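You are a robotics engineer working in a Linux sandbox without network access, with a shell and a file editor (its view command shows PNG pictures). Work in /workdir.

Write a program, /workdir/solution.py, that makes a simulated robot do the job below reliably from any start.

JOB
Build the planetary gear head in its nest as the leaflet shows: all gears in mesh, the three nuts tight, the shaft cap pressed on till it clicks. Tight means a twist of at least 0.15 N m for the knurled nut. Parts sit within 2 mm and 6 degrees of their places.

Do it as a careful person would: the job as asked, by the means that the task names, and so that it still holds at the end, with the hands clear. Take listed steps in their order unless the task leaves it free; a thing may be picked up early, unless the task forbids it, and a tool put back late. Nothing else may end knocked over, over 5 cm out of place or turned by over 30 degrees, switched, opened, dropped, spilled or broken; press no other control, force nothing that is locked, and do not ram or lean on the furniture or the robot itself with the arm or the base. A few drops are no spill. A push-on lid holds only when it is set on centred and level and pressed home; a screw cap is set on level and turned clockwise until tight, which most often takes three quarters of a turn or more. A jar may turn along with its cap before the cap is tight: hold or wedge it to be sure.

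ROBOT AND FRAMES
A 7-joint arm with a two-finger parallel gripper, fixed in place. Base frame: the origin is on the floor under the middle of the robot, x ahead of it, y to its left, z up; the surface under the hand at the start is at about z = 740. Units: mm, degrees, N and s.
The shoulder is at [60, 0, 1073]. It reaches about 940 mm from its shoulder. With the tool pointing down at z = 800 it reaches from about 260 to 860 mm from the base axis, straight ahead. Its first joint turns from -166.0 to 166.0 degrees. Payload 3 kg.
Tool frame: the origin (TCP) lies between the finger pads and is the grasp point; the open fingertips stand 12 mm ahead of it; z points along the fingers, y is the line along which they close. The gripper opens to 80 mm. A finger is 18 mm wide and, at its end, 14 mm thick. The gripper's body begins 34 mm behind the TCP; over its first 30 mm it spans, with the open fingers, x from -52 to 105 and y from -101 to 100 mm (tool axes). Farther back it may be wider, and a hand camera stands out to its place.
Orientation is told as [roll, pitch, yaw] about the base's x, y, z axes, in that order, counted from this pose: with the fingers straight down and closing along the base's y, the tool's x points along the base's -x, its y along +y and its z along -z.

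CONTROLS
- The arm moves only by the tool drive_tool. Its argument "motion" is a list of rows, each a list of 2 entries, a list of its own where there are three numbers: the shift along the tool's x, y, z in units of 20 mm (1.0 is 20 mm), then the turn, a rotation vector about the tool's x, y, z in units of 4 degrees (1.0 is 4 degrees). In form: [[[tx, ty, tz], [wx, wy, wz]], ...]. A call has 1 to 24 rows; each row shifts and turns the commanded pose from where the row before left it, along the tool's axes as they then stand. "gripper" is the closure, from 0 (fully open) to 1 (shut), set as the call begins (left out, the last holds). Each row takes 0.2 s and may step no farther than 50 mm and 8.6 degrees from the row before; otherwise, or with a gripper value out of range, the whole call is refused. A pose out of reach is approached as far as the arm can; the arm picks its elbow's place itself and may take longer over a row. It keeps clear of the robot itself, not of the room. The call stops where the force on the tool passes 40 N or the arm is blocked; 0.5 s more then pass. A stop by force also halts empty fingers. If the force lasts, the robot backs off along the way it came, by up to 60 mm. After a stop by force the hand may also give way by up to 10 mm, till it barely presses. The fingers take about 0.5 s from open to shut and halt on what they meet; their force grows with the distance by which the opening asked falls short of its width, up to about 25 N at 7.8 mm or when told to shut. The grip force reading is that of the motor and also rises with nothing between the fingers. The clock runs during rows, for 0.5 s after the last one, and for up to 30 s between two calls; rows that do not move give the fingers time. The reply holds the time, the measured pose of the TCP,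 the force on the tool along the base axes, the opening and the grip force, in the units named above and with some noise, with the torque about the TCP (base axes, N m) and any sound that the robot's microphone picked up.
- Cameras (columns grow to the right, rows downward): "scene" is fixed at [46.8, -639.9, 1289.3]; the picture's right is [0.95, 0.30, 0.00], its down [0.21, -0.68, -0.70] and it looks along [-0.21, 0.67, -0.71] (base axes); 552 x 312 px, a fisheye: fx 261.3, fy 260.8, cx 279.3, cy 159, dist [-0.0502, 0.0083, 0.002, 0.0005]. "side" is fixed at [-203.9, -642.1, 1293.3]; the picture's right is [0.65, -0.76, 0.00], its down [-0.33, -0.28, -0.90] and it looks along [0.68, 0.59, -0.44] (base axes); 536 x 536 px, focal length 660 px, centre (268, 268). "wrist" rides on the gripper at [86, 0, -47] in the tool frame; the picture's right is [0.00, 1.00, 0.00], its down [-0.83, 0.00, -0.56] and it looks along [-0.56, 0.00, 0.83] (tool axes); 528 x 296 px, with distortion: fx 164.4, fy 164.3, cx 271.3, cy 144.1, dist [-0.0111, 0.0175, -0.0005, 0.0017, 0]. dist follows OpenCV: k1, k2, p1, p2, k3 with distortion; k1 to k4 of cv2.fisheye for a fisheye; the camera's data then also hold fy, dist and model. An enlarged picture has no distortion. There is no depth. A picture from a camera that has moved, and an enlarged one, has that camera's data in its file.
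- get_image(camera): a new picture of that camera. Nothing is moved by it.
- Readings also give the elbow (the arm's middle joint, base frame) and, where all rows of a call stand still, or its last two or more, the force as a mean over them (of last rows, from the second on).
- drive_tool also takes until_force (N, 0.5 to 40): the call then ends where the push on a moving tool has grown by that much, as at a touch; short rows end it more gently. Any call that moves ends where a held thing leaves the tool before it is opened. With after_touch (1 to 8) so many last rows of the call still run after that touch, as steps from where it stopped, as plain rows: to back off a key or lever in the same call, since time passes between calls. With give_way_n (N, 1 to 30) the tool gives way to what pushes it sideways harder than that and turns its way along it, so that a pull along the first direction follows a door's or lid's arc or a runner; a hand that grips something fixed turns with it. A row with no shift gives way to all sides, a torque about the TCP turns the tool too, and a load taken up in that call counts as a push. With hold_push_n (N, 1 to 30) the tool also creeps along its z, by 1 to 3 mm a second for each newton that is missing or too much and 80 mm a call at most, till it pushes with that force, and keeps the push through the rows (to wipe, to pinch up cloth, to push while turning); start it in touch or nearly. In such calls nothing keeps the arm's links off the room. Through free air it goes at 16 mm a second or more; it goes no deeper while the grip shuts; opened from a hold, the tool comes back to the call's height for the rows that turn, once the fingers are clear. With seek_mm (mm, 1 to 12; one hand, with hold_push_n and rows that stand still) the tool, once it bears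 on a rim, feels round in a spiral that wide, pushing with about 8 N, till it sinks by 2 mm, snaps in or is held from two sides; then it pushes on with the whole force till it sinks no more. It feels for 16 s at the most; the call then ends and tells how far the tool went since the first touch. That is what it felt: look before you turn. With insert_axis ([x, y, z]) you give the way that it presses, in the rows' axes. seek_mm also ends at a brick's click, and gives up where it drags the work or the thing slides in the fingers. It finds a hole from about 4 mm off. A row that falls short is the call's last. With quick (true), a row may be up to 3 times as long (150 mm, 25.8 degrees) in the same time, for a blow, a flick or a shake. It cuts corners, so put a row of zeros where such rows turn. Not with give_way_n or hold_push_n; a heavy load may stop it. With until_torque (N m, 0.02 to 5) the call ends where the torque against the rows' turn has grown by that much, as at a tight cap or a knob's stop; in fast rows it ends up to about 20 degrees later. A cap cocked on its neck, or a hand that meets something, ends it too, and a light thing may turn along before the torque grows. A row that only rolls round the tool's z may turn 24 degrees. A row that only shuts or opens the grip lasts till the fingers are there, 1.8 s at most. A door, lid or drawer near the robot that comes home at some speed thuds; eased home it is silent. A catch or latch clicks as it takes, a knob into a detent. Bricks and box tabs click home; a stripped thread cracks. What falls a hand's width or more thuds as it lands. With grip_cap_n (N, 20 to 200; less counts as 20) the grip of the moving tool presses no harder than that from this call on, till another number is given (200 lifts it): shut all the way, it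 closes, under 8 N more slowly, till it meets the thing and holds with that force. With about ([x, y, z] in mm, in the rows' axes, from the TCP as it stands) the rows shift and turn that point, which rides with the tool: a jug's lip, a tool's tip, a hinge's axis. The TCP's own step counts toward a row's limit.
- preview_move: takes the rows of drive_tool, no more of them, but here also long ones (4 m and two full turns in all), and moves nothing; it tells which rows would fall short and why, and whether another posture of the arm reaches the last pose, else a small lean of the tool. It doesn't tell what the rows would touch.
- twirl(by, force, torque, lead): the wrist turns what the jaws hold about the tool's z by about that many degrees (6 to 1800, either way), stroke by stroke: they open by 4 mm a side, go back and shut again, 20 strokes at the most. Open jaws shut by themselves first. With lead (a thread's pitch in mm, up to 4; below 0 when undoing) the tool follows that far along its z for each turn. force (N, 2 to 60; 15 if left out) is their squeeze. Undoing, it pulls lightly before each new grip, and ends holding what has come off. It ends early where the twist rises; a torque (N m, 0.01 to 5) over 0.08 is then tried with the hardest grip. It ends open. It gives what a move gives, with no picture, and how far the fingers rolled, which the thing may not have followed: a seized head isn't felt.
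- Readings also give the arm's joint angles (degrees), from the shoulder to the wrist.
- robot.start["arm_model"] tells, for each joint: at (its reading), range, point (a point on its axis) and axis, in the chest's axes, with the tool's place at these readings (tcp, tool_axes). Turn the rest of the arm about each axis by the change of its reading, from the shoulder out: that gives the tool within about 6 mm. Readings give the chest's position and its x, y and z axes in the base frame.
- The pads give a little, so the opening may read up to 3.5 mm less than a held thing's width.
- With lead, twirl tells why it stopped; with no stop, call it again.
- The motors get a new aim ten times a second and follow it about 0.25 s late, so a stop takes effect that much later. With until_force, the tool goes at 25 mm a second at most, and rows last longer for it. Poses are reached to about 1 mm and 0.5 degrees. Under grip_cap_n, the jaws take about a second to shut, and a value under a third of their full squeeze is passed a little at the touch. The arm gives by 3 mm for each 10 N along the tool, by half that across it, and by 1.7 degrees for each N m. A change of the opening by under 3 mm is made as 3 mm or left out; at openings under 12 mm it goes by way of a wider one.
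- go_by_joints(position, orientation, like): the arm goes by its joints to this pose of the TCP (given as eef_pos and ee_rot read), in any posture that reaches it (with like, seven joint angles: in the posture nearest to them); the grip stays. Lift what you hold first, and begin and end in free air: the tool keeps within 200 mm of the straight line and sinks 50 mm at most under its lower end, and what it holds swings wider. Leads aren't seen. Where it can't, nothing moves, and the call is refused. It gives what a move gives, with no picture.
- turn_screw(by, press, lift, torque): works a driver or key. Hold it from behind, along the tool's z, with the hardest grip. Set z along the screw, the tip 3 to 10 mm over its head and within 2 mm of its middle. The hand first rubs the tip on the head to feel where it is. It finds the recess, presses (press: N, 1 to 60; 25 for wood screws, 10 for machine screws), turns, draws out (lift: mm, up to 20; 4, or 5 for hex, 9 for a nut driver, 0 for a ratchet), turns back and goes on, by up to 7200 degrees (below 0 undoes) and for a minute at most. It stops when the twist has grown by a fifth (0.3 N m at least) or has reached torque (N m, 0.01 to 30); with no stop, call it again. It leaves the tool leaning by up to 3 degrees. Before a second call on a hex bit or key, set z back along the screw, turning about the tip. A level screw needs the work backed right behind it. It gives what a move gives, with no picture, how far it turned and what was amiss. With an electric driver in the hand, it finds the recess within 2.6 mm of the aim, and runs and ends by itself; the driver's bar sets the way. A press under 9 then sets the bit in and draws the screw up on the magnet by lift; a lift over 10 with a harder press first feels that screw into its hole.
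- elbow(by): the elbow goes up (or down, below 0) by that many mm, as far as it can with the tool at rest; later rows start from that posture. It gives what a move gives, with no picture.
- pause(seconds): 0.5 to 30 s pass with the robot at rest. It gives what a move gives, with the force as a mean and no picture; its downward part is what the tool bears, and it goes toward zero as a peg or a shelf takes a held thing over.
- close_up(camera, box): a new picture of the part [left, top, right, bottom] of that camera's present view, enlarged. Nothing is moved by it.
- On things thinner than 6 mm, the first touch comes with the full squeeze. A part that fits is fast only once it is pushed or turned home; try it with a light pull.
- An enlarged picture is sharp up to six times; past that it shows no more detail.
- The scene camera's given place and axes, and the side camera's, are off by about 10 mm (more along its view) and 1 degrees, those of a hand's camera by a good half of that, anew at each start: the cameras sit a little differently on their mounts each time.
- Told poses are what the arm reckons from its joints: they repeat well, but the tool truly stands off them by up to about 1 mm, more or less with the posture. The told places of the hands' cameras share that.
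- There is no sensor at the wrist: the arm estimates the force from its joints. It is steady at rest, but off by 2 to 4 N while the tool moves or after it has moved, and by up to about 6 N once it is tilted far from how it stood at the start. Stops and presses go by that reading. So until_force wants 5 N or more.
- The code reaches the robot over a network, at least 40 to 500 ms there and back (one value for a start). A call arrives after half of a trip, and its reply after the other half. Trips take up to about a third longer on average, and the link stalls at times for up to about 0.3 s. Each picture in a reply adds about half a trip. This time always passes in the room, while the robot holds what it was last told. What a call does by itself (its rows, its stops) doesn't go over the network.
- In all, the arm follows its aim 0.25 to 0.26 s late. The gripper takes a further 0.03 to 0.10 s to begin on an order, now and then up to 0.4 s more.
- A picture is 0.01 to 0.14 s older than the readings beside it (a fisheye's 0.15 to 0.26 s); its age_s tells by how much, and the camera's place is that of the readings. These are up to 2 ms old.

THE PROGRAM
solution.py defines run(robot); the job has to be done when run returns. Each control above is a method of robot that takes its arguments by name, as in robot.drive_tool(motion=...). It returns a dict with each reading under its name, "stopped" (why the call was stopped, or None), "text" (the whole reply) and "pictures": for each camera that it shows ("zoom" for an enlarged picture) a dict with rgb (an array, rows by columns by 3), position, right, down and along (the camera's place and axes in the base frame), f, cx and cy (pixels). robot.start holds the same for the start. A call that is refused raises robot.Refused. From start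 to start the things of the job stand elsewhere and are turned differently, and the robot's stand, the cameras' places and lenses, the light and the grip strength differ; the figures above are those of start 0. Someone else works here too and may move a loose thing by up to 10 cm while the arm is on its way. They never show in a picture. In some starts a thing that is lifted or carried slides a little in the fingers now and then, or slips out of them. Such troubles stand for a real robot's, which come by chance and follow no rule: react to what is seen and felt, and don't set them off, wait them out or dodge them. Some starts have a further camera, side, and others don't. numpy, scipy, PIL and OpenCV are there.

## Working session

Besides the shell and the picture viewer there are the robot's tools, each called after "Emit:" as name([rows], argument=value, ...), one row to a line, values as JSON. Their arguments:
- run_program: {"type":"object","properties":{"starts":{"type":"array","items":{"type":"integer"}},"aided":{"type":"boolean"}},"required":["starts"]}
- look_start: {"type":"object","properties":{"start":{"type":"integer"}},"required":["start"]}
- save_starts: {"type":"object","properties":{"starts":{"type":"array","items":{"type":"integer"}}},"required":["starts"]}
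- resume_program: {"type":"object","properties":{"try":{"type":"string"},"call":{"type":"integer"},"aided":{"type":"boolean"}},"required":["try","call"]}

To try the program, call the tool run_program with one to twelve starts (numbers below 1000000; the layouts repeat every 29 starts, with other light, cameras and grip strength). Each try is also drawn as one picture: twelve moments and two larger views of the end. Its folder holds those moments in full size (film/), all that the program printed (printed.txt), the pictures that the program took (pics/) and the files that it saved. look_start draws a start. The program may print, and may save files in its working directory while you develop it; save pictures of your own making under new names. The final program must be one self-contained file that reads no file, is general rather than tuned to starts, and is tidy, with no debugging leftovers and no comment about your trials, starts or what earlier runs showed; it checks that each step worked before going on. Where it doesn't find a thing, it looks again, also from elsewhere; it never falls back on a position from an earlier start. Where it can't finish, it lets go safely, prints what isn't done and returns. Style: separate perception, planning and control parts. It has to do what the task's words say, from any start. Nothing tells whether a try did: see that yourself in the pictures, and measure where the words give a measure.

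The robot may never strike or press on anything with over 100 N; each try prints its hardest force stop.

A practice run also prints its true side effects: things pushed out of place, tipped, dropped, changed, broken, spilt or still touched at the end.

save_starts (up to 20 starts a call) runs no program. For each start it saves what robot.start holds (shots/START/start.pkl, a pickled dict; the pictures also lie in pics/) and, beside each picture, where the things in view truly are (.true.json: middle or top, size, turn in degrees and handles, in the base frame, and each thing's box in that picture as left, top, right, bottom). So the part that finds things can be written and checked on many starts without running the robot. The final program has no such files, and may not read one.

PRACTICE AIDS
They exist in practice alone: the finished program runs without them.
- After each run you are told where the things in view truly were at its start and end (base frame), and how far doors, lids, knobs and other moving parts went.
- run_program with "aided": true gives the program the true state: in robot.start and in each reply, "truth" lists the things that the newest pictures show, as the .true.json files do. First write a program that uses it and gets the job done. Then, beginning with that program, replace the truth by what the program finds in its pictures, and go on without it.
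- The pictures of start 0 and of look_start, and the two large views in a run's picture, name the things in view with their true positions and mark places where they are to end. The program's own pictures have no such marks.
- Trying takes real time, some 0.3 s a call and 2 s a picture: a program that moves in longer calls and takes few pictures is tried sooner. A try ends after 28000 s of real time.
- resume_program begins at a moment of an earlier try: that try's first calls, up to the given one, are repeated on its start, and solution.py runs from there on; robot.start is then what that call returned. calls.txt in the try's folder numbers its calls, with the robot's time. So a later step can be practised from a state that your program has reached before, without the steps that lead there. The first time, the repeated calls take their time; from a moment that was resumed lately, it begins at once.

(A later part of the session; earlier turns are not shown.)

```bash
cd /workdir && sed -n 1,340p src/60_job.py
```

```text
# ======================================================================================
# The job: looking round
# ======================================================================================

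class Scout:
    """Moves the camera about and keeps the record of the bench up to date."""
    SURVEY_HEIGHTS = (320.0, 230.0, 380.0)
    NEST_VIEWS = ((-90, 35, 0, 100), (0, 110, 60, 150), (0, 0, -70, 130), (0, 35, 0, 100),
                  (90, 35, 0, 100), (170, 35, 0, 100))   # heading; the TCP ahead, aside and above

    def __init__(self, arm, camera, bench):
        self.arm, self.camera, self.bench = arm, camera, bench
        self.mat = None
        self.nest_views = []
        self.doubts = []

    def place_nest(self, nest):
        self.bench.nest, self.bench.table = nest, nest[2, 3]
        self.bench.fixed = [Thing(NEST, nest)] + self.bench.fixed[1:]

    def find_nest(self):
        """Looks for the nest from one place after another, until close views bear out what is seen."""
        self.arm.unfold()
        for radius, azimuth in product((400.0, 500.0), (azimuth_of(self.arm.tool[:3, 3]), 0, 50, -50, 100, -100)):
            with suppress(Trouble):
                self.glimpse_nest(overview(azimuth, self.bench, radius))
                self.calibrate()
                return
        raise Lost("the nest is nowhere to be seen")

    def glimpse_nest(self, tool):
        self.arm.travel(tool)
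        self.camera.mount = np.zeros(6)
        view = self.camera.whole()
        spot = spot_nest(view, self.bench.table)
        nest = None if spot is None else fit_nest(self.camera.framing(Thing(NEST, upright(spot)).hull(15)), spot)
        if nest is None:
            raise Trouble("the nest is not in view")
        self.place_nest(nest)
        self.bench.blocks = [wall_block(nest)]
        self.mat = mat_colour(view, nest)

    def find_leaflet(self):
        """Finds the leaflet's stand, which the hand has to keep clear of. Gives the view that shows it."""
        for ahead, aside, lean in ((130, 0, -10), (60, 0, 0), (100, 120, -10), (100, -120, -10)):
            tool = tool_pose(transform(self.bench.nest, [ahead, aside, 360]), yaw_of(self.bench.nest), lean)
            self.arm.travel(leaned_into_reach(tool))
            view = self.camera.whole()
            if self.place_leaflet(view):
                return view
        raise Trouble("the leaflet is nowhere to be seen")

    def place_leaflet(self, view):
        found = find_leaflet(view, self.mat, self.bench.nest)
        if found:
            self.bench.blocks = [wall_block(self.bench.nest), leaflet_block(*found)]
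        return bool(found)

    def calibrate(self):
        """Learns the camera's true mount and the nest's exact place."""
        bench = self.bench
        leaflet_view = self.find_leaflet()
        self.nest_views = [self.camera.framing(bench.fixed[0].hull())]
        for turn, ahead, aside, above in self.NEST_VIEWS:
            heading = azimuth_of(bench.nest[:3, 3]) + turn
            tool = upright(bench.base[:3, 3], heading) @ tool_pose([ahead, aside, above], 0)
            if reachable(tool) and in_free_air(tool, FULL_OPENING, bench, bench.obstacles()):
                self.arm.travel(tool)
                self.nest_views.append(self.camera.framing(bench.fixed[0].hull()))
        self.camera.mount, nest = calibrate(self.nest_views, bench.nest, self.camera.mount)
        if agreement(NEST, nest, self.nest_views) < 0.5:
            raise Trouble("the nest does not look as it should")
        self.place_nest(nest)
        leaflet_view.set_mount(self.camera.mount)
        self.place_leaflet(leaflet_view)

    def touch_nest(self):
        """Feels the height of the nest, and ties the camera's measures to it."""
        arm, bench = self.arm, self.bench
        tool = plan_press(bench.base[:3, 3], 0, heading_of(arm.tool), bench.obstacles())
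        arm.open_to(0)
        arm.travel(raised(tool, 20))
        if not arm.feel(35, step=1.0):
            raise Trouble("the nest cannot be felt where it was seen")
        error = arm.tool[2, 3] - tool[2, 3]
        arm.rise(20)
        self.camera.mount, nest = calibrate(self.nest_views, raised(bench.nest, error), self.camera.mount)
        self.place_nest(nest)
        for thing in bench.loose + bench.fixed[1:]:
            thing.frame = raised(thing.frame, error)

    def note(self, thing):
        """Puts a thing on the record, in the place of any that was thought to be right there."""
        bench, shape = self.bench, thing.shape
        if shape is HOLDER:
            bench.fixed = [other for other in bench.fixed if other.shape is not HOLDER] + [thing]

        def distance(other):
            return level_distance(other.middle, thing.middle)

        bench.loose = [other for other in bench.loose if distance(other) > 0.6 * (other.shape.radius + shape.radius)]
        alike = [other for other in bench.loose if other.shape is shape]
        if alike and len(alike) >= bench.wanted.count(shape) and min(map(distance, alike)) < 50 + shape.radius:
            bench.loose.remove(min(alike, key=distance))
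        if shape is not HOLDER:
            bench.loose.append(thing)

    def scan(self):
        """Takes stock of what the camera sees from where it is."""
        bench, view = self.bench, self.camera.whole()
        gone = vanished(view, self.mat, bench)
        bench.loose = [thing for thing in bench.loose if thing not in gone]
        for patch in new_patches(view, self.mat, bench, 46):
            middle = patch.mean(0)
            zoom, found = None, True
            for _ in range(3):
                known = silhouette(view, bench.loose + bench.fixed[1:], 3.0)
                rest = patch[view.sample(known.astype(np.float32), view.project(patch)[None])[0] < 0.5]
                if not found or len(rest) < 0.15 * len(patch):
                    break
                zoom = zoom or self.camera.framing(middle + (patch - middle) * 1.15 + unit(patch - middle) * 14)
                found = identify(zoom, self.mat, bench, rest)
                if found:
                    self.note(found)
                elif len(rest) > 25:
                    self.doubts.append(rest.mean(0))

    def surplus(self, shape):
        """How many more of that shape are on the record than there must be."""
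        known = [thing.shape for thing in self.bench.loose + self.bench.fixed]
        return known.count(shape) - ([step.shape for step in STEPS] + [HOLDER]).count(shape)

    def missing(self):
        return {shape for shape in self.bench.wanted + [HOLDER] if self.surplus(shape) < 0}

    def survey(self, found, near=None, heights=SURVEY_HEIGHTS):
        """Looks all over the table, beginning near that point, until `found` says yes."""
        arm, bench = self.arm, self.bench
        arm.open_to(FULL_OPENING)
        for height in heights:
            cells = bench_cells(bench)
            while not found():
                close = cells[np.linalg.norm((cells - near)[:, :2], axis=1) < 130] if near is not None else []
                tool = len(close) and next_look(close, height, arm.goal, FULL_OPENING, bench)
                if not isinstance(tool, np.ndarray):
                    tool = next_look(cells, height, arm.goal, FULL_OPENING, bench)
                if tool is None:
                    break
                cells = cells[~covered(cells, tool, bench)]
                arm.travel(tool)
                self.scan()
            self.check_doubts(found)

    def check_doubts(self, found):
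        """Takes a closer look at patches that could not be made out."""
        doubts, self.doubts, seen = self.doubts, [], []
        for point in doubts:
            others = seen + [thing.middle for thing in self.bench.loose + self.bench.fixed]
            if not found() and all(level_distance(point, other) > 35 for other in others):
                seen.append(point)
                with suppress(Trouble):
                    ring = point + 45 * direction(np.arange(0, 360, 45))
                    self.arm.travel(look_pose(ring, azimuth_of(point), 190, self.bench))
                    self.scan()
        self.doubts = []

    def review(self, things, found):
        """Takes a closer look at things on the record, as the one that is sought may have been taken for another."""
        for thing in things:
            if not found() and thing in self.bench.loose:
                with suppress(Trouble):
                    self.look_closely(thing, azimuth_of(thing.middle))

    def find(self, shape):
        """The handiest loose thing of that shape."""
        def candidates():
            return [thing for thing in self.bench.loose if thing.shape is shape]

        if not candidates():
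            self.review([thing for thing in self.bench.loose if self.surplus(thing.shape) > 0], candidates)
            self.survey(candidates)
            self.review(list(self.bench.loose), candidates)
        if not candidates():
            raise Lost(f"no {shape.name} is to be seen")
        return min(candidates(), key=lambda thing: (tilt_of(thing.frame) > 10,
                                                    level_distance(thing.middle, self.bench.nest[:3, 3])))

    def look_closely(self, thing, heading):
        """Makes the thing out anew from near by. Gives it and the view; or None, if it is no longer there."""
        bench = self.bench
        self.arm.travel(look_pose(thing.hull(), heading, max(150, thing.top - bench.table + 120), bench))
        view = self.camera.framing(thing.hull(14))
        bench.loose.remove(thing)
        seen = identify(view, self.mat, bench, view.ground(view.project(thing.hull()), bench.table), thing)
        if seen:
            self.note(seen)
        if not seen or seen.shape is not thing.shape:
            self.survey(lambda: thing.shape not in self.missing(), thing.middle, self.SURVEY_HEIGHTS[:1])
            return None
        if seen.shape.period and not seen.shape.keyed and not lies_tilted(seen.frame):
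            seen.frame = seen.frame @ upright([0, 0, 0], tooth_phase(view, seen.frame))
        return seen, view


# ======================================================================================
# The job: taking parts up and setting them down
# ======================================================================================

class Handler:
    """Gets a part into the hand so that it can be built in."""

    def __init__(self, scout):
        self.scout, self.arm, self.camera, self.bench = scout, scout.arm, scout.camera, scout.bench

    def plan_grip(self, thing, seats):
        """A grip for the thing, or None; and whether it can be built in with that grip or has to be moved first."""
        grip = seats and not overhangs_nest(thing, self.bench) and plan_straight_grip(thing, seats, self.bench)
        if grip:
            return grip, True
        ways = [thing, thing.reversed()] if thing.shape.reversible and lies_tilted(thing.frame) else [thing]
        options = [(*plan, way.frame) for way in ways if (plan := plan_moving_grip(way, self.bench))]
        _, grip, thing.frame = min(options, key=lambda option: option[0], default=(0, None, thing.frame))
        return grip, False

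    def take(self, thing, seats):
        """Takes the thing up if it suits the seats, and tells so; else gets it to a better place."""
        grip, _ = self.plan_grip(thing, seats)
        if grip:
            self.arm.open_to(hold_of(thing).width + grip.gap)
        looked = self.scout.look_closely(thing, heading_of(grip.tool_for(thing)) if grip else azimuth_of(thing.middle))
        if not looked:
            return False
        thing, view = looked
        for _ in range(2):
            grip, ready = self.plan_grip(thing, seats)
            if not grip:
                self.work_free(thing)
                return False
            if self.hover(thing, view, grip):
                self.pick(thing, grip)
                if not ready:
                    self.set_down()
                return ready
            self.arm.rise_clear()
        raise Trouble(f"it cannot be told which way up the {thing.shape.name} is")

    def take_off(self, thing, view):
        """Takes up a part that is stuck on the gear head."""
        self.bench.loose.append(thing)
        try:
            grip, _ = self.plan_grip(thing, [])
            if grip and self.hover(thing, view, grip):
                self.pick(thing, grip)
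        finally:
            self.bench.loose = [other for other in self.bench.loose if other is not thing]

    def fetch(self, shape, seats):
        for _ in range(9):
            if self.take(self.scout.find(shape), seats):
                return
        raise Trouble(f"the {shape.name} does not come to stand where it can be taken")

    def hover(self, thing, first_view, grip):
        """Goes over the thing and measures it once more. Tells whether it is the way up that it was taken to be."""
        arm, hold, before = self.arm, hold_of(thing), tilt_of(thing.frame)
        arm.open_to(hold.width + grip.gap)
        arm.travel(raised(grip.tool_for(thing), grip.depth(thing) + 2))
        views = [first_view, self.camera.framing(thing.hull(5))]
        frame, score = measure_either_way_up(thing, views, self.bench.neighbours(thing))
        if score < LEAST_AGREEMENT:
            raise Trouble(f"the {thing.shape.name} is not where it was just now")
        thing.frame = frame
        return abs(tilt_of(frame) - before) < 90

    def pick(self, thing, grip):
        """Sinks onto the thing from just above it, grips it and lifts it."""
        arm, shape, hold = self.arm, thing.shape, hold_of(thing)
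        tool, depth = grip.tool_for(thing), grip.depth(thing)
        arm.settle(raised(tool, depth), tolerance=min(0.9, grip.gap / 10))
        if arm.feel(depth, 8.0, 4.0) and arm.tool[2, 3] > tool[2, 3] + 2:
            raise Trouble(f"the fingers met something on their way to the {shape.name}")
        arm.shut()
        if not arm.grips(hold):
            arm.open_to(hold.width + grip.gap)
            raise Trouble(f"the fingers did not get hold of the {shape.name}")
        self.bench.loose.remove(thing)
        frame = fit_gripped(thing, hold.pinch, self.camera.framing(thing.hull(3)), self.bench.neighbours(thing))
        arm.load = load_of(Thing(shape, frame), arm.tool)
        arm.rise(14, 3.5)

    def work_free(self, thing):
        """Gets a thing away from a place where it cannot be taken in its usual way."""
        arm, rough = self.arm, lies_tilted(thing.frame) and plan_rough_grip(thing, self.bench)
        if not rough:
            self.drag(thing)
            return
        opening, tool = rough
        arm.open_to(opening)
        arm.travel(raised(tool, 18))
        if arm.feel(18, 8.0, 3.0) and arm.tool[2, 3] > tool[2, 3] + 4:
            raise Trouble(f"the fingers met something on their way to the {thing.shape.name}")
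        arm.shut()
        if arm.opening < LEAST_OPENING:
            raise Trouble(f"the fingers did not get hold of the {thing.shape.name}")
        self.bench.loose.remove(thing)
        arm.load = replace(load_of(thing, arm.tool), askew=True)
        arm.rise(14, 3.5)
        self.set_down()

    def drag(self, thing):
        """Draws the thing to a better place with a fingertip."""
        arm, drag = self.arm, plan_drag(thing, self.bench)
        arm.open_to(drag.opening)
        arm.travel(raised(drag.tool, 12))
        start = raised(arm.goal, -1.2) if arm.feel(12 + drag.depth, step=1.0) else arm.goal
        arm.drive([start] * 2 + line(start, shifted(start, drag.shift), 3.0))
        thing.frame = shifted(thing.frame, drag.shift)
        arm.rise_clear()

    def look_at_load(self):
        """Measures how the part sits in the hand now."""
        load = self.arm.load
        held = load.at(self.arm.tool)
        view = self.camera.framing(np.concatenate([held.hull(3), held.hull(3) - 6 * UP]))
        frame, score = fit_held(load.shape, held.frame, view)
        if score > LEAST_AGREEMENT:
            load.grasp = inverse(self.arm.tool) @ frame

    def set_down(self):
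        """Stands the load on a free place of the mat."""
        arm, load = self.arm, self.arm.load
        release = (not load.askew and best_release(load)) or Release()
        tool = plan_set_down(load, release, arm.tool, self.bench)
        stand = load.at(tool)
        arm.travel(raised(tool, 28 if load.askew else 18))
        if not load.askew:
            self.look_at_load()
            arm.follow(line(arm.goal, raised(load.tool_for(stand.frame), 8), 4.0))
```

```bash
cd /workdir && sed -n 340,660p src/60_job.py
```

```text
            arm.follow(line(arm.goal, raised(load.tool_for(stand.frame), 8), 4.0))
        arm.feel(36 if load.askew else 8 if release.height else 14)
        stand = load.at(arm.tool)
        arm.open_to(max(load.hold.width * (not load.askew), arm.opening) + load.hold.gap)
        if release.back_off:
            arm.drive(line(arm.goal, shifted(arm.goal, -release.back_off * arm.goal[:3, 2]), 5.0))
        rest = load.shape.falls_to(tilt_of(stand.frame))
        yaw = bearing_of(stand.frame[:3, 2]) if 0 < rest < 180 else yaw_of(stand.frame)
        frame = resting_pose(load.shape, rest, yaw, np.array([*stand.middle[:2], self.bench.table]))
        self.bench.loose.append(Thing(load.shape, frame))
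        arm.rise_clear()

    def clear_nest(self):
        """Moves away whatever reaches into the room of the gear head."""
        for _ in range(6):
            in_the_way = [thing for thing in self.bench.loose if overhangs_nest(thing, self.bench)]
            if not in_the_way:
                return
            self.take(in_the_way[0], [])
        raise Trouble(f"the {in_the_way[0].shape.name} is still in the way")


# ======================================================================================
# The job: screwing a nut on
# ======================================================================================

class NutRunner:
    """Turns a nut down its stud in long strokes. The fingertips stay above the hub, which is in their way."""
    WRIST_BACK, STROKE = -190.0, 290.0
    TIPS_TIGHTENING, TIPS_TURNING, TIPS_RETURNING = UPPER_HUB_TOP + np.array([1.8, 2.8, 5.0])
    LAST_BIT, TIGHT = 0.8, 0.15

    def __init__(self, arm, camera, bench, seat):
        self.arm, self.camera, self.bench, self.seat = arm, camera, bench, seat

    def over_stud(self, tips):
        height = self.bench.base[2, 3] + tips + FINGERTIP
        return tool_pose([*self.seat[:2, 3], height], heading_of(self.arm.goal))

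    def gap(self):
        """How far the nut is above its seat, as seen between the open fingers."""
        self.arm.open_to(HOLDS[NUT].width + HOLDS[NUT].slack)
        view = self.camera.framing(Thing(NUT, raised(self.seat, 3)).hull(8))
        frame, score = fit_seated(NUT, self.seat, view, 9, [])
        if score < LEAST_AGREEMENT:
            raise Trouble("the nut is not seen on its stud")
        return frame[2, 3] - self.seat[2, 3]

    def stroke(self, angle, sink):
        arm = self.arm
        sag = np.clip(arm.goal[2, 3] - arm.tool[2, 3], -0.7, 0.7)
        arm.roll(raised(arm.goal, sag - sink), angle, shut=True)
        if not arm.grips(HOLDS[NUT]):
            raise Trouble("the nut is not between the fingers")

    def find_thread(self):
        """Turns the nut backwards on the stud's tip, and then forwards under a light push."""
        self.stroke(self.WRIST_BACK - self.arm.joints[6], 0.5)
        self.stroke(self.STROKE, 1.2)

    def wind_back(self, tips):
        """Turns the open hand back for the next stroke, and sinks till the fingertips are at that height."""
        arm = self.arm
        arm.roll(self.over_stud(self.TIPS_RETURNING), self.WRIST_BACK - arm.joints[6], self.TIPS_RETURNING - tips)

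    def run_down(self):
        """Turns the nut until there is only a last bit to go."""
        before = np.inf
        for _ in range(14):
            gap = self.gap()
            if gap < self.LAST_BIT + 0.35:
                return
            if gap > max(4.5, before - 0.3):
                self.find_thread()
                before = np.inf
            else:
                self.wind_back(self.TIPS_TURNING + max(0.0, gap - 4.3))
                self.stroke(min(self.STROKE, 360 * (gap - self.LAST_BIT) / STUD_PITCH), 0.8)
                before = gap
        raise Trouble("the nut does not run down its stud")

    def tighten(self):
        """Turns the nut home. Unless the twist is felt to be enough, a full stroke with the hardest grip follows."""
        self.wind_back(self.TIPS_TIGHTENING)
        twist = self.arm.tighten()
        if twist < self.TIGHT:
            self.wind_back(self.TIPS_TIGHTENING)
            self.stroke(self.STROKE, 0.0)
        if self.gap() > 1.2:
            raise Trouble("the nut has stopped short of its seat")

    def screw_on(self):
        """Begins with the nut in the fingers on its stud's tip, or with it on the stud and the hand above it."""
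        if self.arm.load:
            self.find_thread()
        else:
            self.arm.travel(self.over_stud(STUD_TOP + NUT.height + 6))
            self.arm.open_to(HOLDS[NUT].width + HOLDS[NUT].slack)
            self.arm.settle(self.over_stud(self.TIPS_RETURNING), tolerance=0.6)
        self.run_down()
        self.tighten()


# ======================================================================================
# The job: building the gear head
# ======================================================================================

class Builder:
    """Carries out the steps of the leaflet and checks each of them."""
    ATTEMPTS = 8
    SEEN_WITHIN, FELT_WITHIN = 2.6, 1.4
    LIGHT_PUSH, FIRM_PUSH = 13, 28

    def __init__(self, handler):
        self.handler, self.scout = handler, handler.scout
        self.arm, self.camera, self.bench = handler.arm, handler.camera, handler.bench
        self.pins = None
        self.stage = []    # the top carrier and the planet gears on it
        self.seat = None   # the seat that the present part has been brought to

    def install(self, step):
        """Builds the step's part in. After a trouble it goes on from wherever the part is then."""
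        self.seat, self.bench.mishaps, trouble = None, [], None
        for _ in range(self.ATTEMPTS):
            try:
                if trouble:
                    self.recover(step, trouble)
                if self.seat is None:
                    self.bring(step)
                self.finish(step)
                return
            except Lost:
                raise
            except Trouble as new_trouble:
                trouble = new_trouble
                if not isinstance(trouble, Dropped):
                    self.bench.mishaps.append(self.arm.target)
                print(f"Trying again, as {trouble}.")
        raise Trouble(f"the {step.shape.name} did not go in")

    def recover(self, step, trouble):
        """Gets the hand free and finds the part again, on its seat or on the table."""
        arm, place = self.arm, self.arm.tool[:3, 3]
        if arm.load:
            self.handler.set_down()
            self.seat = None
            return
        if self.seat is not None:
            least = PLAIN_AGREEMENT if isinstance(trouble, Dropped) else LEAST_AGREEMENT
            if level_distance(place, self.seat[:3, 3]) < 110 and self.locate(step)[1] > least:
                return
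        arm.rise_clear()
        if self.seat is not None or isinstance(trouble, Dropped):
            self.seat = None
            self.scout.survey(lambda: step.shape not in self.scout.missing(), place, Scout.SURVEY_HEIGHTS[:1])

    def seats(self, step):
        return seats_of(step, self.bench.base, self.pins)

    def bring(self, step):
        self.handler.clear_nest()
        self.handler.fetch(step.shape, self.seats(step))
        self.insert(step)

    def insert(self, step):
        """Lowers the load into its seat, as far as it can go while it is held."""
        arm, load, hold = self.arm, self.arm.load, HOLDS[step.shape]
        choice = best_seat(load, self.seats(step), self.bench.obstacles())
        if choice is None:
            raise Trouble(f"the {step.shape.name} is not held so that it can be built in")
        self.seat = seat = choice[1]

        def height():
            return load.at(arm.tool).position[2] - seat[2, 3]

        for _ in range(2):
            arm.travel(raised(load.tool_for(seat), step.entry + 10))
            self.handler.look_at_load()
            target = load.tool_for(seat)
            lowest = max(step.rest, release_height(target, hold.width + hold.slack, self.bench.obstacles()))
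            arm.settle(raised(target, step.entry + 2.5), load.grasp[:3, 3])
            for radius in (0.8, 1.5, 2.3, None):
                arm.feel(height() - lowest + 2, 7.0)
                if height() > lowest + 1.2 and radius:
                    arm.work_in(load.at(arm.goal).position, radius, step.wiggle, 8, height() - lowest)
                if height() <= lowest + 1.2:
                    return
            arm.rise(step.entry + 4 - height(), 3.0)
        raise Trouble(f"the {step.shape.name} does not slide into its place")

    def finish(self, step):
        """Gets the part that is on its seat all the way home, lets it go and makes sure that it sits well."""
        if step.shape is NUT:
            NutRunner(self.arm, self.camera, self.bench, self.seat).screw_on()
        if step.nudge and self.arm.load:
            self.arm.clicked = False
            self.arm.bear_down(self.LIGHT_PUSH, 8)
        if self.arm.load or step.shape is NUT:
            self.release(step.shape)
        if step.push_fit and not self.press_home(step, self.FIRM_PUSH):
            raise Trouble(f"the {step.shape.name} is not pressed home")
        frame, score, view = self.locate(step)
        if not self.sits_well(frame, score) and step.shape is not NUT:
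            self.press_home(step, self.LIGHT_PUSH)
            frame, score, view = self.locate(step)
        if self.sits_well(frame, score):
            self.record(step, upright(self.seat[:3, 3], yaw_of(frame)), view)
            return
        if score > LEAST_AGREEMENT and step.shape is not NUT:
            self.handler.take_off(Thing(step.shape, frame), view)
        raise Trouble(f"the {step.shape.name} is not seen in its seat")

    def release(self, shape):
        self.arm.open_to(HOLDS[shape].width + HOLDS[shape].slack)
        self.arm.rise(max(shape.height, 20), 4.0)

    def press_home(self, step, force):
        """Presses on the part with the fingertips, in wider and wider circles. Tells whether it goes home."""
        arm, hold = self.arm, HOLDS[step.shape]
        top = transform(self.seat, (hold.top or step.shape.height) * UP)
        obstacles = Obstacles(self.bench.fixed + [Thing(step.shape, self.seat)], self.bench.blocks)
        tool = plan_press(top, hold.spread, heading_of(arm.tool), obstacles)
        above = step.entry + 5
        arm.travel(raised(tool, max(above, self.bench.base[2, 3] + STUD_TOP + 5 - top[2])))
        arm.open_to(hold.spread)
        arm.settle(raised(tool, above), tolerance=0.6)
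        arm.feel(above + 3)
        arm.bear_down(force, 22)
        for radius in (1.2, 2.0, 2.6, None):
            home = arm.tool[2, 3] - tool[2, 3] < self.FELT_WITHIN and (arm.clicked or step.shape is not CAP)
            if home or not radius:
                break
            arm.work_in(top, radius, step.wiggle, force)
        arm.bear_down(3, 5)
        arm.rise(25, 4.0)
        return home

    def sits_well(self, frame, score):
        error = inverse(self.seat) @ frame
        return score > LEAST_AGREEMENT and abs(error[2, 3]) < self.SEEN_WITHIN and tilt_of(error) < 3

    def locate(self, step):
        """Looks for the part on its seat, from other sides too unless it plainly sits well.
        Gives its pose, how well that agrees with the picture, and the picture."""
        bench, looks = self.bench, []
        part = Thing(step.shape, raised(self.seat, max(0, step.entry - 14)))
        top = max(thing.top for thing in bench.fixed + [part])
        middle = self.seat[:3, 3] if step.shape is NUT else bench.base[:3, 3]
        for heading in heading_of(self.arm.tool) + np.array([0, 120, -120]):
            tool = tool_pose([*(middle + 25 * direction(heading))[:2], top + 34], heading)
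            if reachable(tool) or not looks:
                self.arm.travel(tool)
                looks.append(self.look_at_seat(step))
                if looks[-1][1] > PLAIN_AGREEMENT and self.sits_well(*looks[-1][:2]):
                    break
        return max(looks, key=lambda look: look[1] + 0.15 * self.sits_well(*look[:2]))

    def look_at_seat(self, step):
        self.arm.open_to(FULL_OPENING)
        if step.shape in (STEEL_PLANET, NYLON_PLANET):
            view = self.camera.framing(Thing(PINS, self.pins).hull(14))
            self.seat = self.follow_pins(view, step.place) @ self.seat
        else:
            view = self.camera.framing(Thing(step.shape, self.seat).hull(8))
        blockers = [thing for thing in self.bench.fixed if thing.shape not in (NEST, HOLDER)]
        return *fit_seated(step.shape, self.seat, view, step.entry + 3, blockers), view

    def follow_pins(self, view, planets):
        """Measures how the top carrier stands now, and turns it so on the record. Gives the motion."""
        blockers = [thing for thing in self.bench.fixed[1:] if thing not in self.stage]
        pins = fit_pins(self.pins, planets, view, blockers)
        turn, self.pins = pins @ inverse(self.pins), pins
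        for thing in self.stage:
            thing.frame = turn @ thing.frame
        return turn

    def record(self, step, frame, view):
        bench, thing = self.bench, Thing(step.shape, frame)
        if step.shape in (OUTPUT_CARRIER, STAGE_CARRIER):
            yaw = yaw_of(bench.base) + wrap(yaw_of(inverse(bench.base) @ frame), 120)
            self.stage, self.pins = [], upright(transform(frame, HOLDS[step.shape].top * UP), yaw)
            self.follow_pins(view, 0)
        if step.shape in (OUTPUT_CARRIER, STAGE_CARRIER, STEEL_PLANET, NYLON_PLANET):
            self.stage.append(thing)
        bench.fixed.append(thing)
        bench.wanted.remove(step.shape)


def withdraw(handler):
    """Puts down what the hand still holds, and takes it clear of everything."""
    arm, bench = handler.arm, handler.bench
    for _ in range(4):
        try:
            if arm.load:
                handler.set_down()
            arm.travel(overview(azimuth_of(arm.tool[:3, 3]), bench))
            return
        except Trouble:
            bench.mishaps.append(arm.target)


def run(robot):
    bench = Bench(wanted=[step.shape for step in STEPS])
    arm = Arm(robot, bench)
    scout = Scout(arm, Camera(robot, arm), bench)
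    handler = Handler(scout)
    try:
        scout.find_nest()
        scout.survey(lambda: not scout.missing(), bench.nest[:3, 3], Scout.SURVEY_HEIGHTS[:2])
        scout.touch_nest()
        builder = Builder(handler)
        for step in STEPS:
            builder.install(step)
        print("The gear head is built.")
    except (Trouble, robot.Refused) as trouble:
        print(f"Stopped: {trouble}. Not built in: {', '.join(shape.name for shape in bench.wanted)}.")
    withdraw(handler)
```

```bash
cd /workdir && cat src/50_arm.py && sed -n 1,60p src/20_view.py
```

```text
# ======================================================================================
# Control: the arm and its hand
# ======================================================================================

ROW_SHIFT, ROW_TURN, ROW_ROLL, ROWS_PER_CALL = 20.0, 4.0, 23.9, 24
WIDTH_GIVE, LEAST_OPENING = 3.5, 2.0
GIVE_PER_NEWTON, DRIFT_PER_NEWTON = 0.3, 0.07


class Arm:
    """Drives the hand. `tool` is its measured pose, `goal` the pose that it was last told,
    and `target` the one that it last travelled to."""

    def __init__(self, robot, bench):
        self.robot, self.bench = robot, bench
        self.load = None
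        self.clicked = False
        self.read(robot.start)
        self.goal = self.target = self.tool

    def read(self, reply):
        axes = Rotation.from_euler("xyz", reply["ee_rot"], degrees=True).as_matrix() @ TOOL_DOWN
        self.tool = pose(reply["eef_pos"], axes)
        self.opening = reply["grip_width"]
        self.force = np.array(reply.get("mean force", reply["force"]))
        self.joints = np.array(reply["joint angles"])
        self.stopped = reply["stopped"]
        self.text = reply["text"]
        self.clicked |= any(row.startswith("heard") and ("snap" in row or "click" in row)
                            for row in self.text.splitlines())
        if self.load:
            self.check_load()

    def call(self, control, **arguments):
        try:
            self.read(control(**arguments))
        except self.robot.Refused as refusal:
            self.goal = self.tool
            raise Trouble(f"the robot refused a move ({refusal})") from refusal

    def check_load(self):
        load = self.load
        if self.opening < LEAST_OPENING or "left the tool" in self.text:
            self.load, self.goal = None, self.tool
            raise Dropped(f"the {load.shape.name} slipped out of the fingers")
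        if not load.askew and not self.grips(load.hold):
            load.askew, self.goal = True, self.tool
            raise Trouble(f"the {load.shape.name} has turned in the fingers")

    def grips(self, hold):
        """Whether the opening is that of the fingers shut in this hold."""
        return -WIDTH_GIVE - 1.5 < self.opening - hold.width < 3

    def rows_for(self, poses):
        rows = []
        for target in poses:
            step = inverse(self.goal) @ target
            rows.append(np.round([step[:3, 3] / ROW_SHIFT, rotation_vector(step[:3, :3]) / ROW_TURN], 7).tolist())
            self.goal = target
        return rows

    def drive(self, poses, **options):
        """Goes through the poses, a row for each. Tells whether it got to the end."""
        for first in range(0, len(poses), ROWS_PER_CALL):
            self.call(self.robot.drive_tool, motion=self.rows_for(poses[first:first + ROWS_PER_CALL]), **options)
            miss = inverse(self.goal) @ self.tool
            astray = np.linalg.norm(miss[:3, 3]) > 12 or tilt_of(miss) > 3 or abs(yaw_of(miss)) > 3
            if self.stopped or astray:
                self.goal = self.tool
                return False
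        return True

    def follow(self, poses):
        """Goes through free air and comes to rest. Tells whether it got there."""
        end = poses[-1]
        for _ in range(2):
            if not self.drive(poses + [end]):
                return False
            miss = inverse(end) @ self.tool
            if np.linalg.norm(miss[:3, 3]) < 2.0 and np.linalg.norm(rotation_vector(miss[:3, :3])) < 0.7:
                break
            self.goal = self.tool
            poses = line(self.goal, end, 5.0)
        return True

    def rise(self, height, step=6.0):
        self.drive(line(self.goal, raised(self.goal, height), step))

    def rise_clear(self):
        """Goes straight up until the fingers can open and shut above everything."""
        fingers = transform(self.tool, np.concatenate([finger_points(opening) for opening in (0, 40, FULL_OPENING)]))
        things = Obstacles(self.bench.fixed + self.bench.loose)
        lacking = max(8 - things.headroom(fingers, 20), self.bench.loose_top - fingers[:, 2].min())
        if lacking > 0:
            slow = raised(self.goal, min(lacking, 16))
            self.drive(line(self.goal, slow, 4.0) + line(slow, raised(self.goal, lacking), RISE_STEP))

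    def lift_elbow(self):
        """The elbow drifts sideways in long sweeps, which costs reach; this brings it back up."""
        if abs(self.joints[2]) > 25:
            self.call(self.robot.elbow, by=200)
            self.goal = self.tool

    def unfold(self):
        """Goes by the joints to the usual posture, high over the table."""
        azimuth = azimuth_of(self.tool[:3, 3])
        self.call(self.robot.go_by_joints, position=overview(azimuth, self.bench)[:3, 3].tolist(),
                  orientation=[0, 0, azimuth], like=[azimuth, -30, 0, 145, 0, 65, 0])
        self.goal = self.tool

    def travel(self, target):
        """Goes up, across everything on the bench, and down to the target."""
        points = hand_points(round(self.opening))
        if self.load:
            points = np.concatenate([points, *np.concatenate(self.load.at(np.eye(4)).circles())])
        self.target = target
        for _ in range(2):
            if abs(self.joints[2]) > 90:
                self.drive(plan_way(self.goal, overview(azimuth_of(self.goal[:3, 3]), self.bench), points, self.bench)[0])
                self.unfold()
            across, down = plan_way(self.goal, target, points, self.bench)
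            arrived = self.drive(across)
            if arrived or "out of reach" in self.text:
                self.lift_elbow()
            if arrived and self.follow(down):
                return
        raise Trouble(f"the arm did not get where it should ({self.stopped or 'out of reach'})")

    def settle(self, target, tip=(0, 0, 0), tolerance=0.3):
        """Brings a point of the tool onto its place. The joints stick, so that tiny corrections do
        nothing: the hand goes a little away and comes back, until it has landed well."""
        self.follow(line(self.goal, target, 4.0))
        for attempt in range(7):
            error = transform(self.tool, tip) - transform(target, tip)
            if np.hypot(*error[:2]) < tolerance + 0.03 * attempt and abs(error[2]) < 1.0:
                return
            if attempt:
                self.goal = shifted(self.goal, 0.5 * (self.tool[:3, 3] - self.goal[:3, 3]))
            away = shifted(target, [2.5, 2.5, 3.0])
            self.drive(line(self.goal, away, 10) + [away] + line(away, target, 1.7) + [target])

    def feel(self, depth, force=6.0, step=1.5):
        """Sinks slowly by that much at the most. Tells whether it met something on the way."""
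        start = self.goal
        if self.drive(line(start, raised(start, -depth), step), until_force=force):
            return False
        self.goal = raised(start, self.tool[2, 3] - start[2, 3])
        return True

    def press(self, force, poses):
        """Pushes along the fingers while it goes through the poses; the hand has to be in touch already."""
        rows, end = self.rows_for(poses), self.goal
        self.call(self.robot.drive_tool, motion=rows, hold_push_n=force)
        depth = (self.tool[:3, 3] - end[:3, 3]) @ end[:3, 2] + GIVE_PER_NEWTON * max(self.force[2], 0)
        self.goal = self.tool if self.stopped else shifted(end, depth * end[:3, 2])

    def bear_down(self, force, rows):
        """Changes the push to that force and keeps it straight: under load the arm drifts away from its shoulder."""
        drift = DRIFT_PER_NEWTON * (force - max(self.force[2], 0)) * direction(azimuth_of(self.goal[:3, 3]))
        self.press(force, [shifted(self.goal, -drift * min(1.0, (row + 1) / 4)) for row in range(rows)])

    def work_in(self, point, radius, wiggle, force, room=np.inf):
        """Pushes down while that point goes round in small circles and the hand turns to and fro about it.
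        With little room left to sink, the arm's own give makes the push, so that it cannot strike the end."""
        pivot, poses = pose(point), []
        for share in np.minimum(np.arange(ROWS_PER_CALL) / (ROWS_PER_CALL - 3), 1):
            aside = radius * min(1.0, 5 * share, 5 * (1 - share)) * direction(720 * share)
            poses.append(pivot @ upright(aside, wiggle * np.sin(2 * np.pi * share)) @ inverse(pivot) @ self.goal)
        if room < 4.5:
            self.drive([raised(tool, -min(room, GIVE_PER_NEWTON * force)) for tool in poses])
        else:
            self.press(force, poses)

    def roll(self, start, angle, sink=0.0, shut=False):
        """Goes to `start`, rolls about the fingers there, clockwise, and then sinks by so much."""
        count = int(np.ceil(max(1, abs(angle) / ROW_ROLL)))
        poses = [self.goal] * shut + line(self.goal, start, 4.0)
        poses += [start @ upright([0, 0, 0], angle * share) for share in np.arange(1, count + 1) / count]
        self.drive(poses + [raised(poses[-1], -sink)], **({"gripper": 1.0} if shut else {}))

    def tighten(self, most=0.3):
        """Turns what is between the fingers until the twist rises. Gives the twist that was felt, in N m."""
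        self.call(self.robot.twirl, by=900, lead=0.2, torque=most, force=25)
        self.goal = self.tool
        felt = re.search(r"(\d\.\d+) N m", self.stopped or "")
        return float(felt[1]) if felt else most * ("torque asked for" in self.text)

    def open_to(self, opening):
        self.load = None
        if abs(opening - self.opening) > 1:
            self.drive([self.goal], gripper=float(np.clip(1 - opening / FULL_OPENING, 0, 1)))

    def shut(self):
        self.drive([self.goal], gripper=1.0)

# ======================================================================================
# Perception: pictures, and the fitting of shapes to their edges
# ======================================================================================

FINGERTIP, FULL_OPENING = 12.0, 80.0
CAMERA_ON_TOOL = np.array([86.0, 0.0, -47.0])
CAMERA_AXES = np.array([[0, 1, 0], [-0.83, 0, -0.56], [-0.56, 0, 0.83]]).T


def hand_boxes(opening):
    """The hand as boxes in the tool frame: x, y and z ranges."""
    inner = opening / 2
    fingers = [((-9.5, 9.5), (inner, inner + 14), (-10, FINGERTIP)),
               ((-10.5, 10.5), (inner + 7, inner + 20), (-20, -8)),
               ((-11, 11), (inner + 10, inner + 27), (-34, -18))]
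    mirrored = [(x, (-y[1], -y[0]), z) for x, y, z in fingers]
    return fingers + mirrored + [((-19, 19), (-102, 102), (-50, -34)),
                                 ((-24, 24), (-104, 104), (-75, -50)),
                                 ((-32, 32), (-104, 104), (-130, -75)),
                                 ((-53, -24), (-22, 22), (-110, -56)),
                                 ((66, 108), (-17, 17), (-80, -34)),
                                 ((24, 90), (-8, 8), (-115, -62))]


class View:
    """A picture of the wrist camera. `mount` corrects the told camera: a shift and a turn."""

    def __init__(self, picture, tool, opening, mount):
        self.rgb = picture["rgb"]
        self.tool, self.opening = tool, opening
        self.focal = np.array([picture["f"], picture.get("fy", picture["f"])])
        self.centre = np.array([picture["cx"], picture["cy"]]) - 0.5
        self.lens = picture.get("dist")
        left, _, right = np.linalg.svd(np.array([picture[k] for k in ("right", "down", "along")]).T)
        self.told = pose(picture["position"], left @ right)
        self.tone = cv2.GaussianBlur(np.sqrt(self.rgb.astype(np.float32) * 255 + 1000), (0, 0), 0.8)
        self.set_mount(mount)

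    def set_mount(self, mount):
        self.camera = self.told @ pose(mount[:3], rotation(mount[3:]))
        self.eye = self.camera[:3, 3]

    @cached_property
    def tints(self):
        """For each pixel, on a log scale: red over green, blue over green, and green."""
        logs = np.log(cv2.GaussianBlur(self.rgb.astype(np.float32), (0, 0), 0.7) + 8)
        return np.dstack([logs[..., 0] - logs[..., 1], logs[..., 2] - logs[..., 1], logs[..., 1]])

    @cached_property
    def slopes(self):
        """For each pixel, how clearly an edge passes through it and how that edge runs."""
        along_x, along_y = (cv2.Sobel(self.tone, cv2.CV_32F, *order, scale=1 / 8) for order in ((1, 0), (0, 1)))
        xx, yy, xy = (along_x ** 2).sum(2), (along_y ** 2).sum(2), (along_x * along_y).sum(2)
        return np.dstack([xx - yy, 2 * xy]) / (xx + yy + 30.0)[..., None]

    def project(self, points):
        local = (points - self.eye) @ self.camera[:3, :3]
        flat = local[..., :2] / np.maximum(local[..., 2:], 1.0)
        return self.centre + self.focal * (flat if self.lens is None else flat * self.stretch(flat))
```

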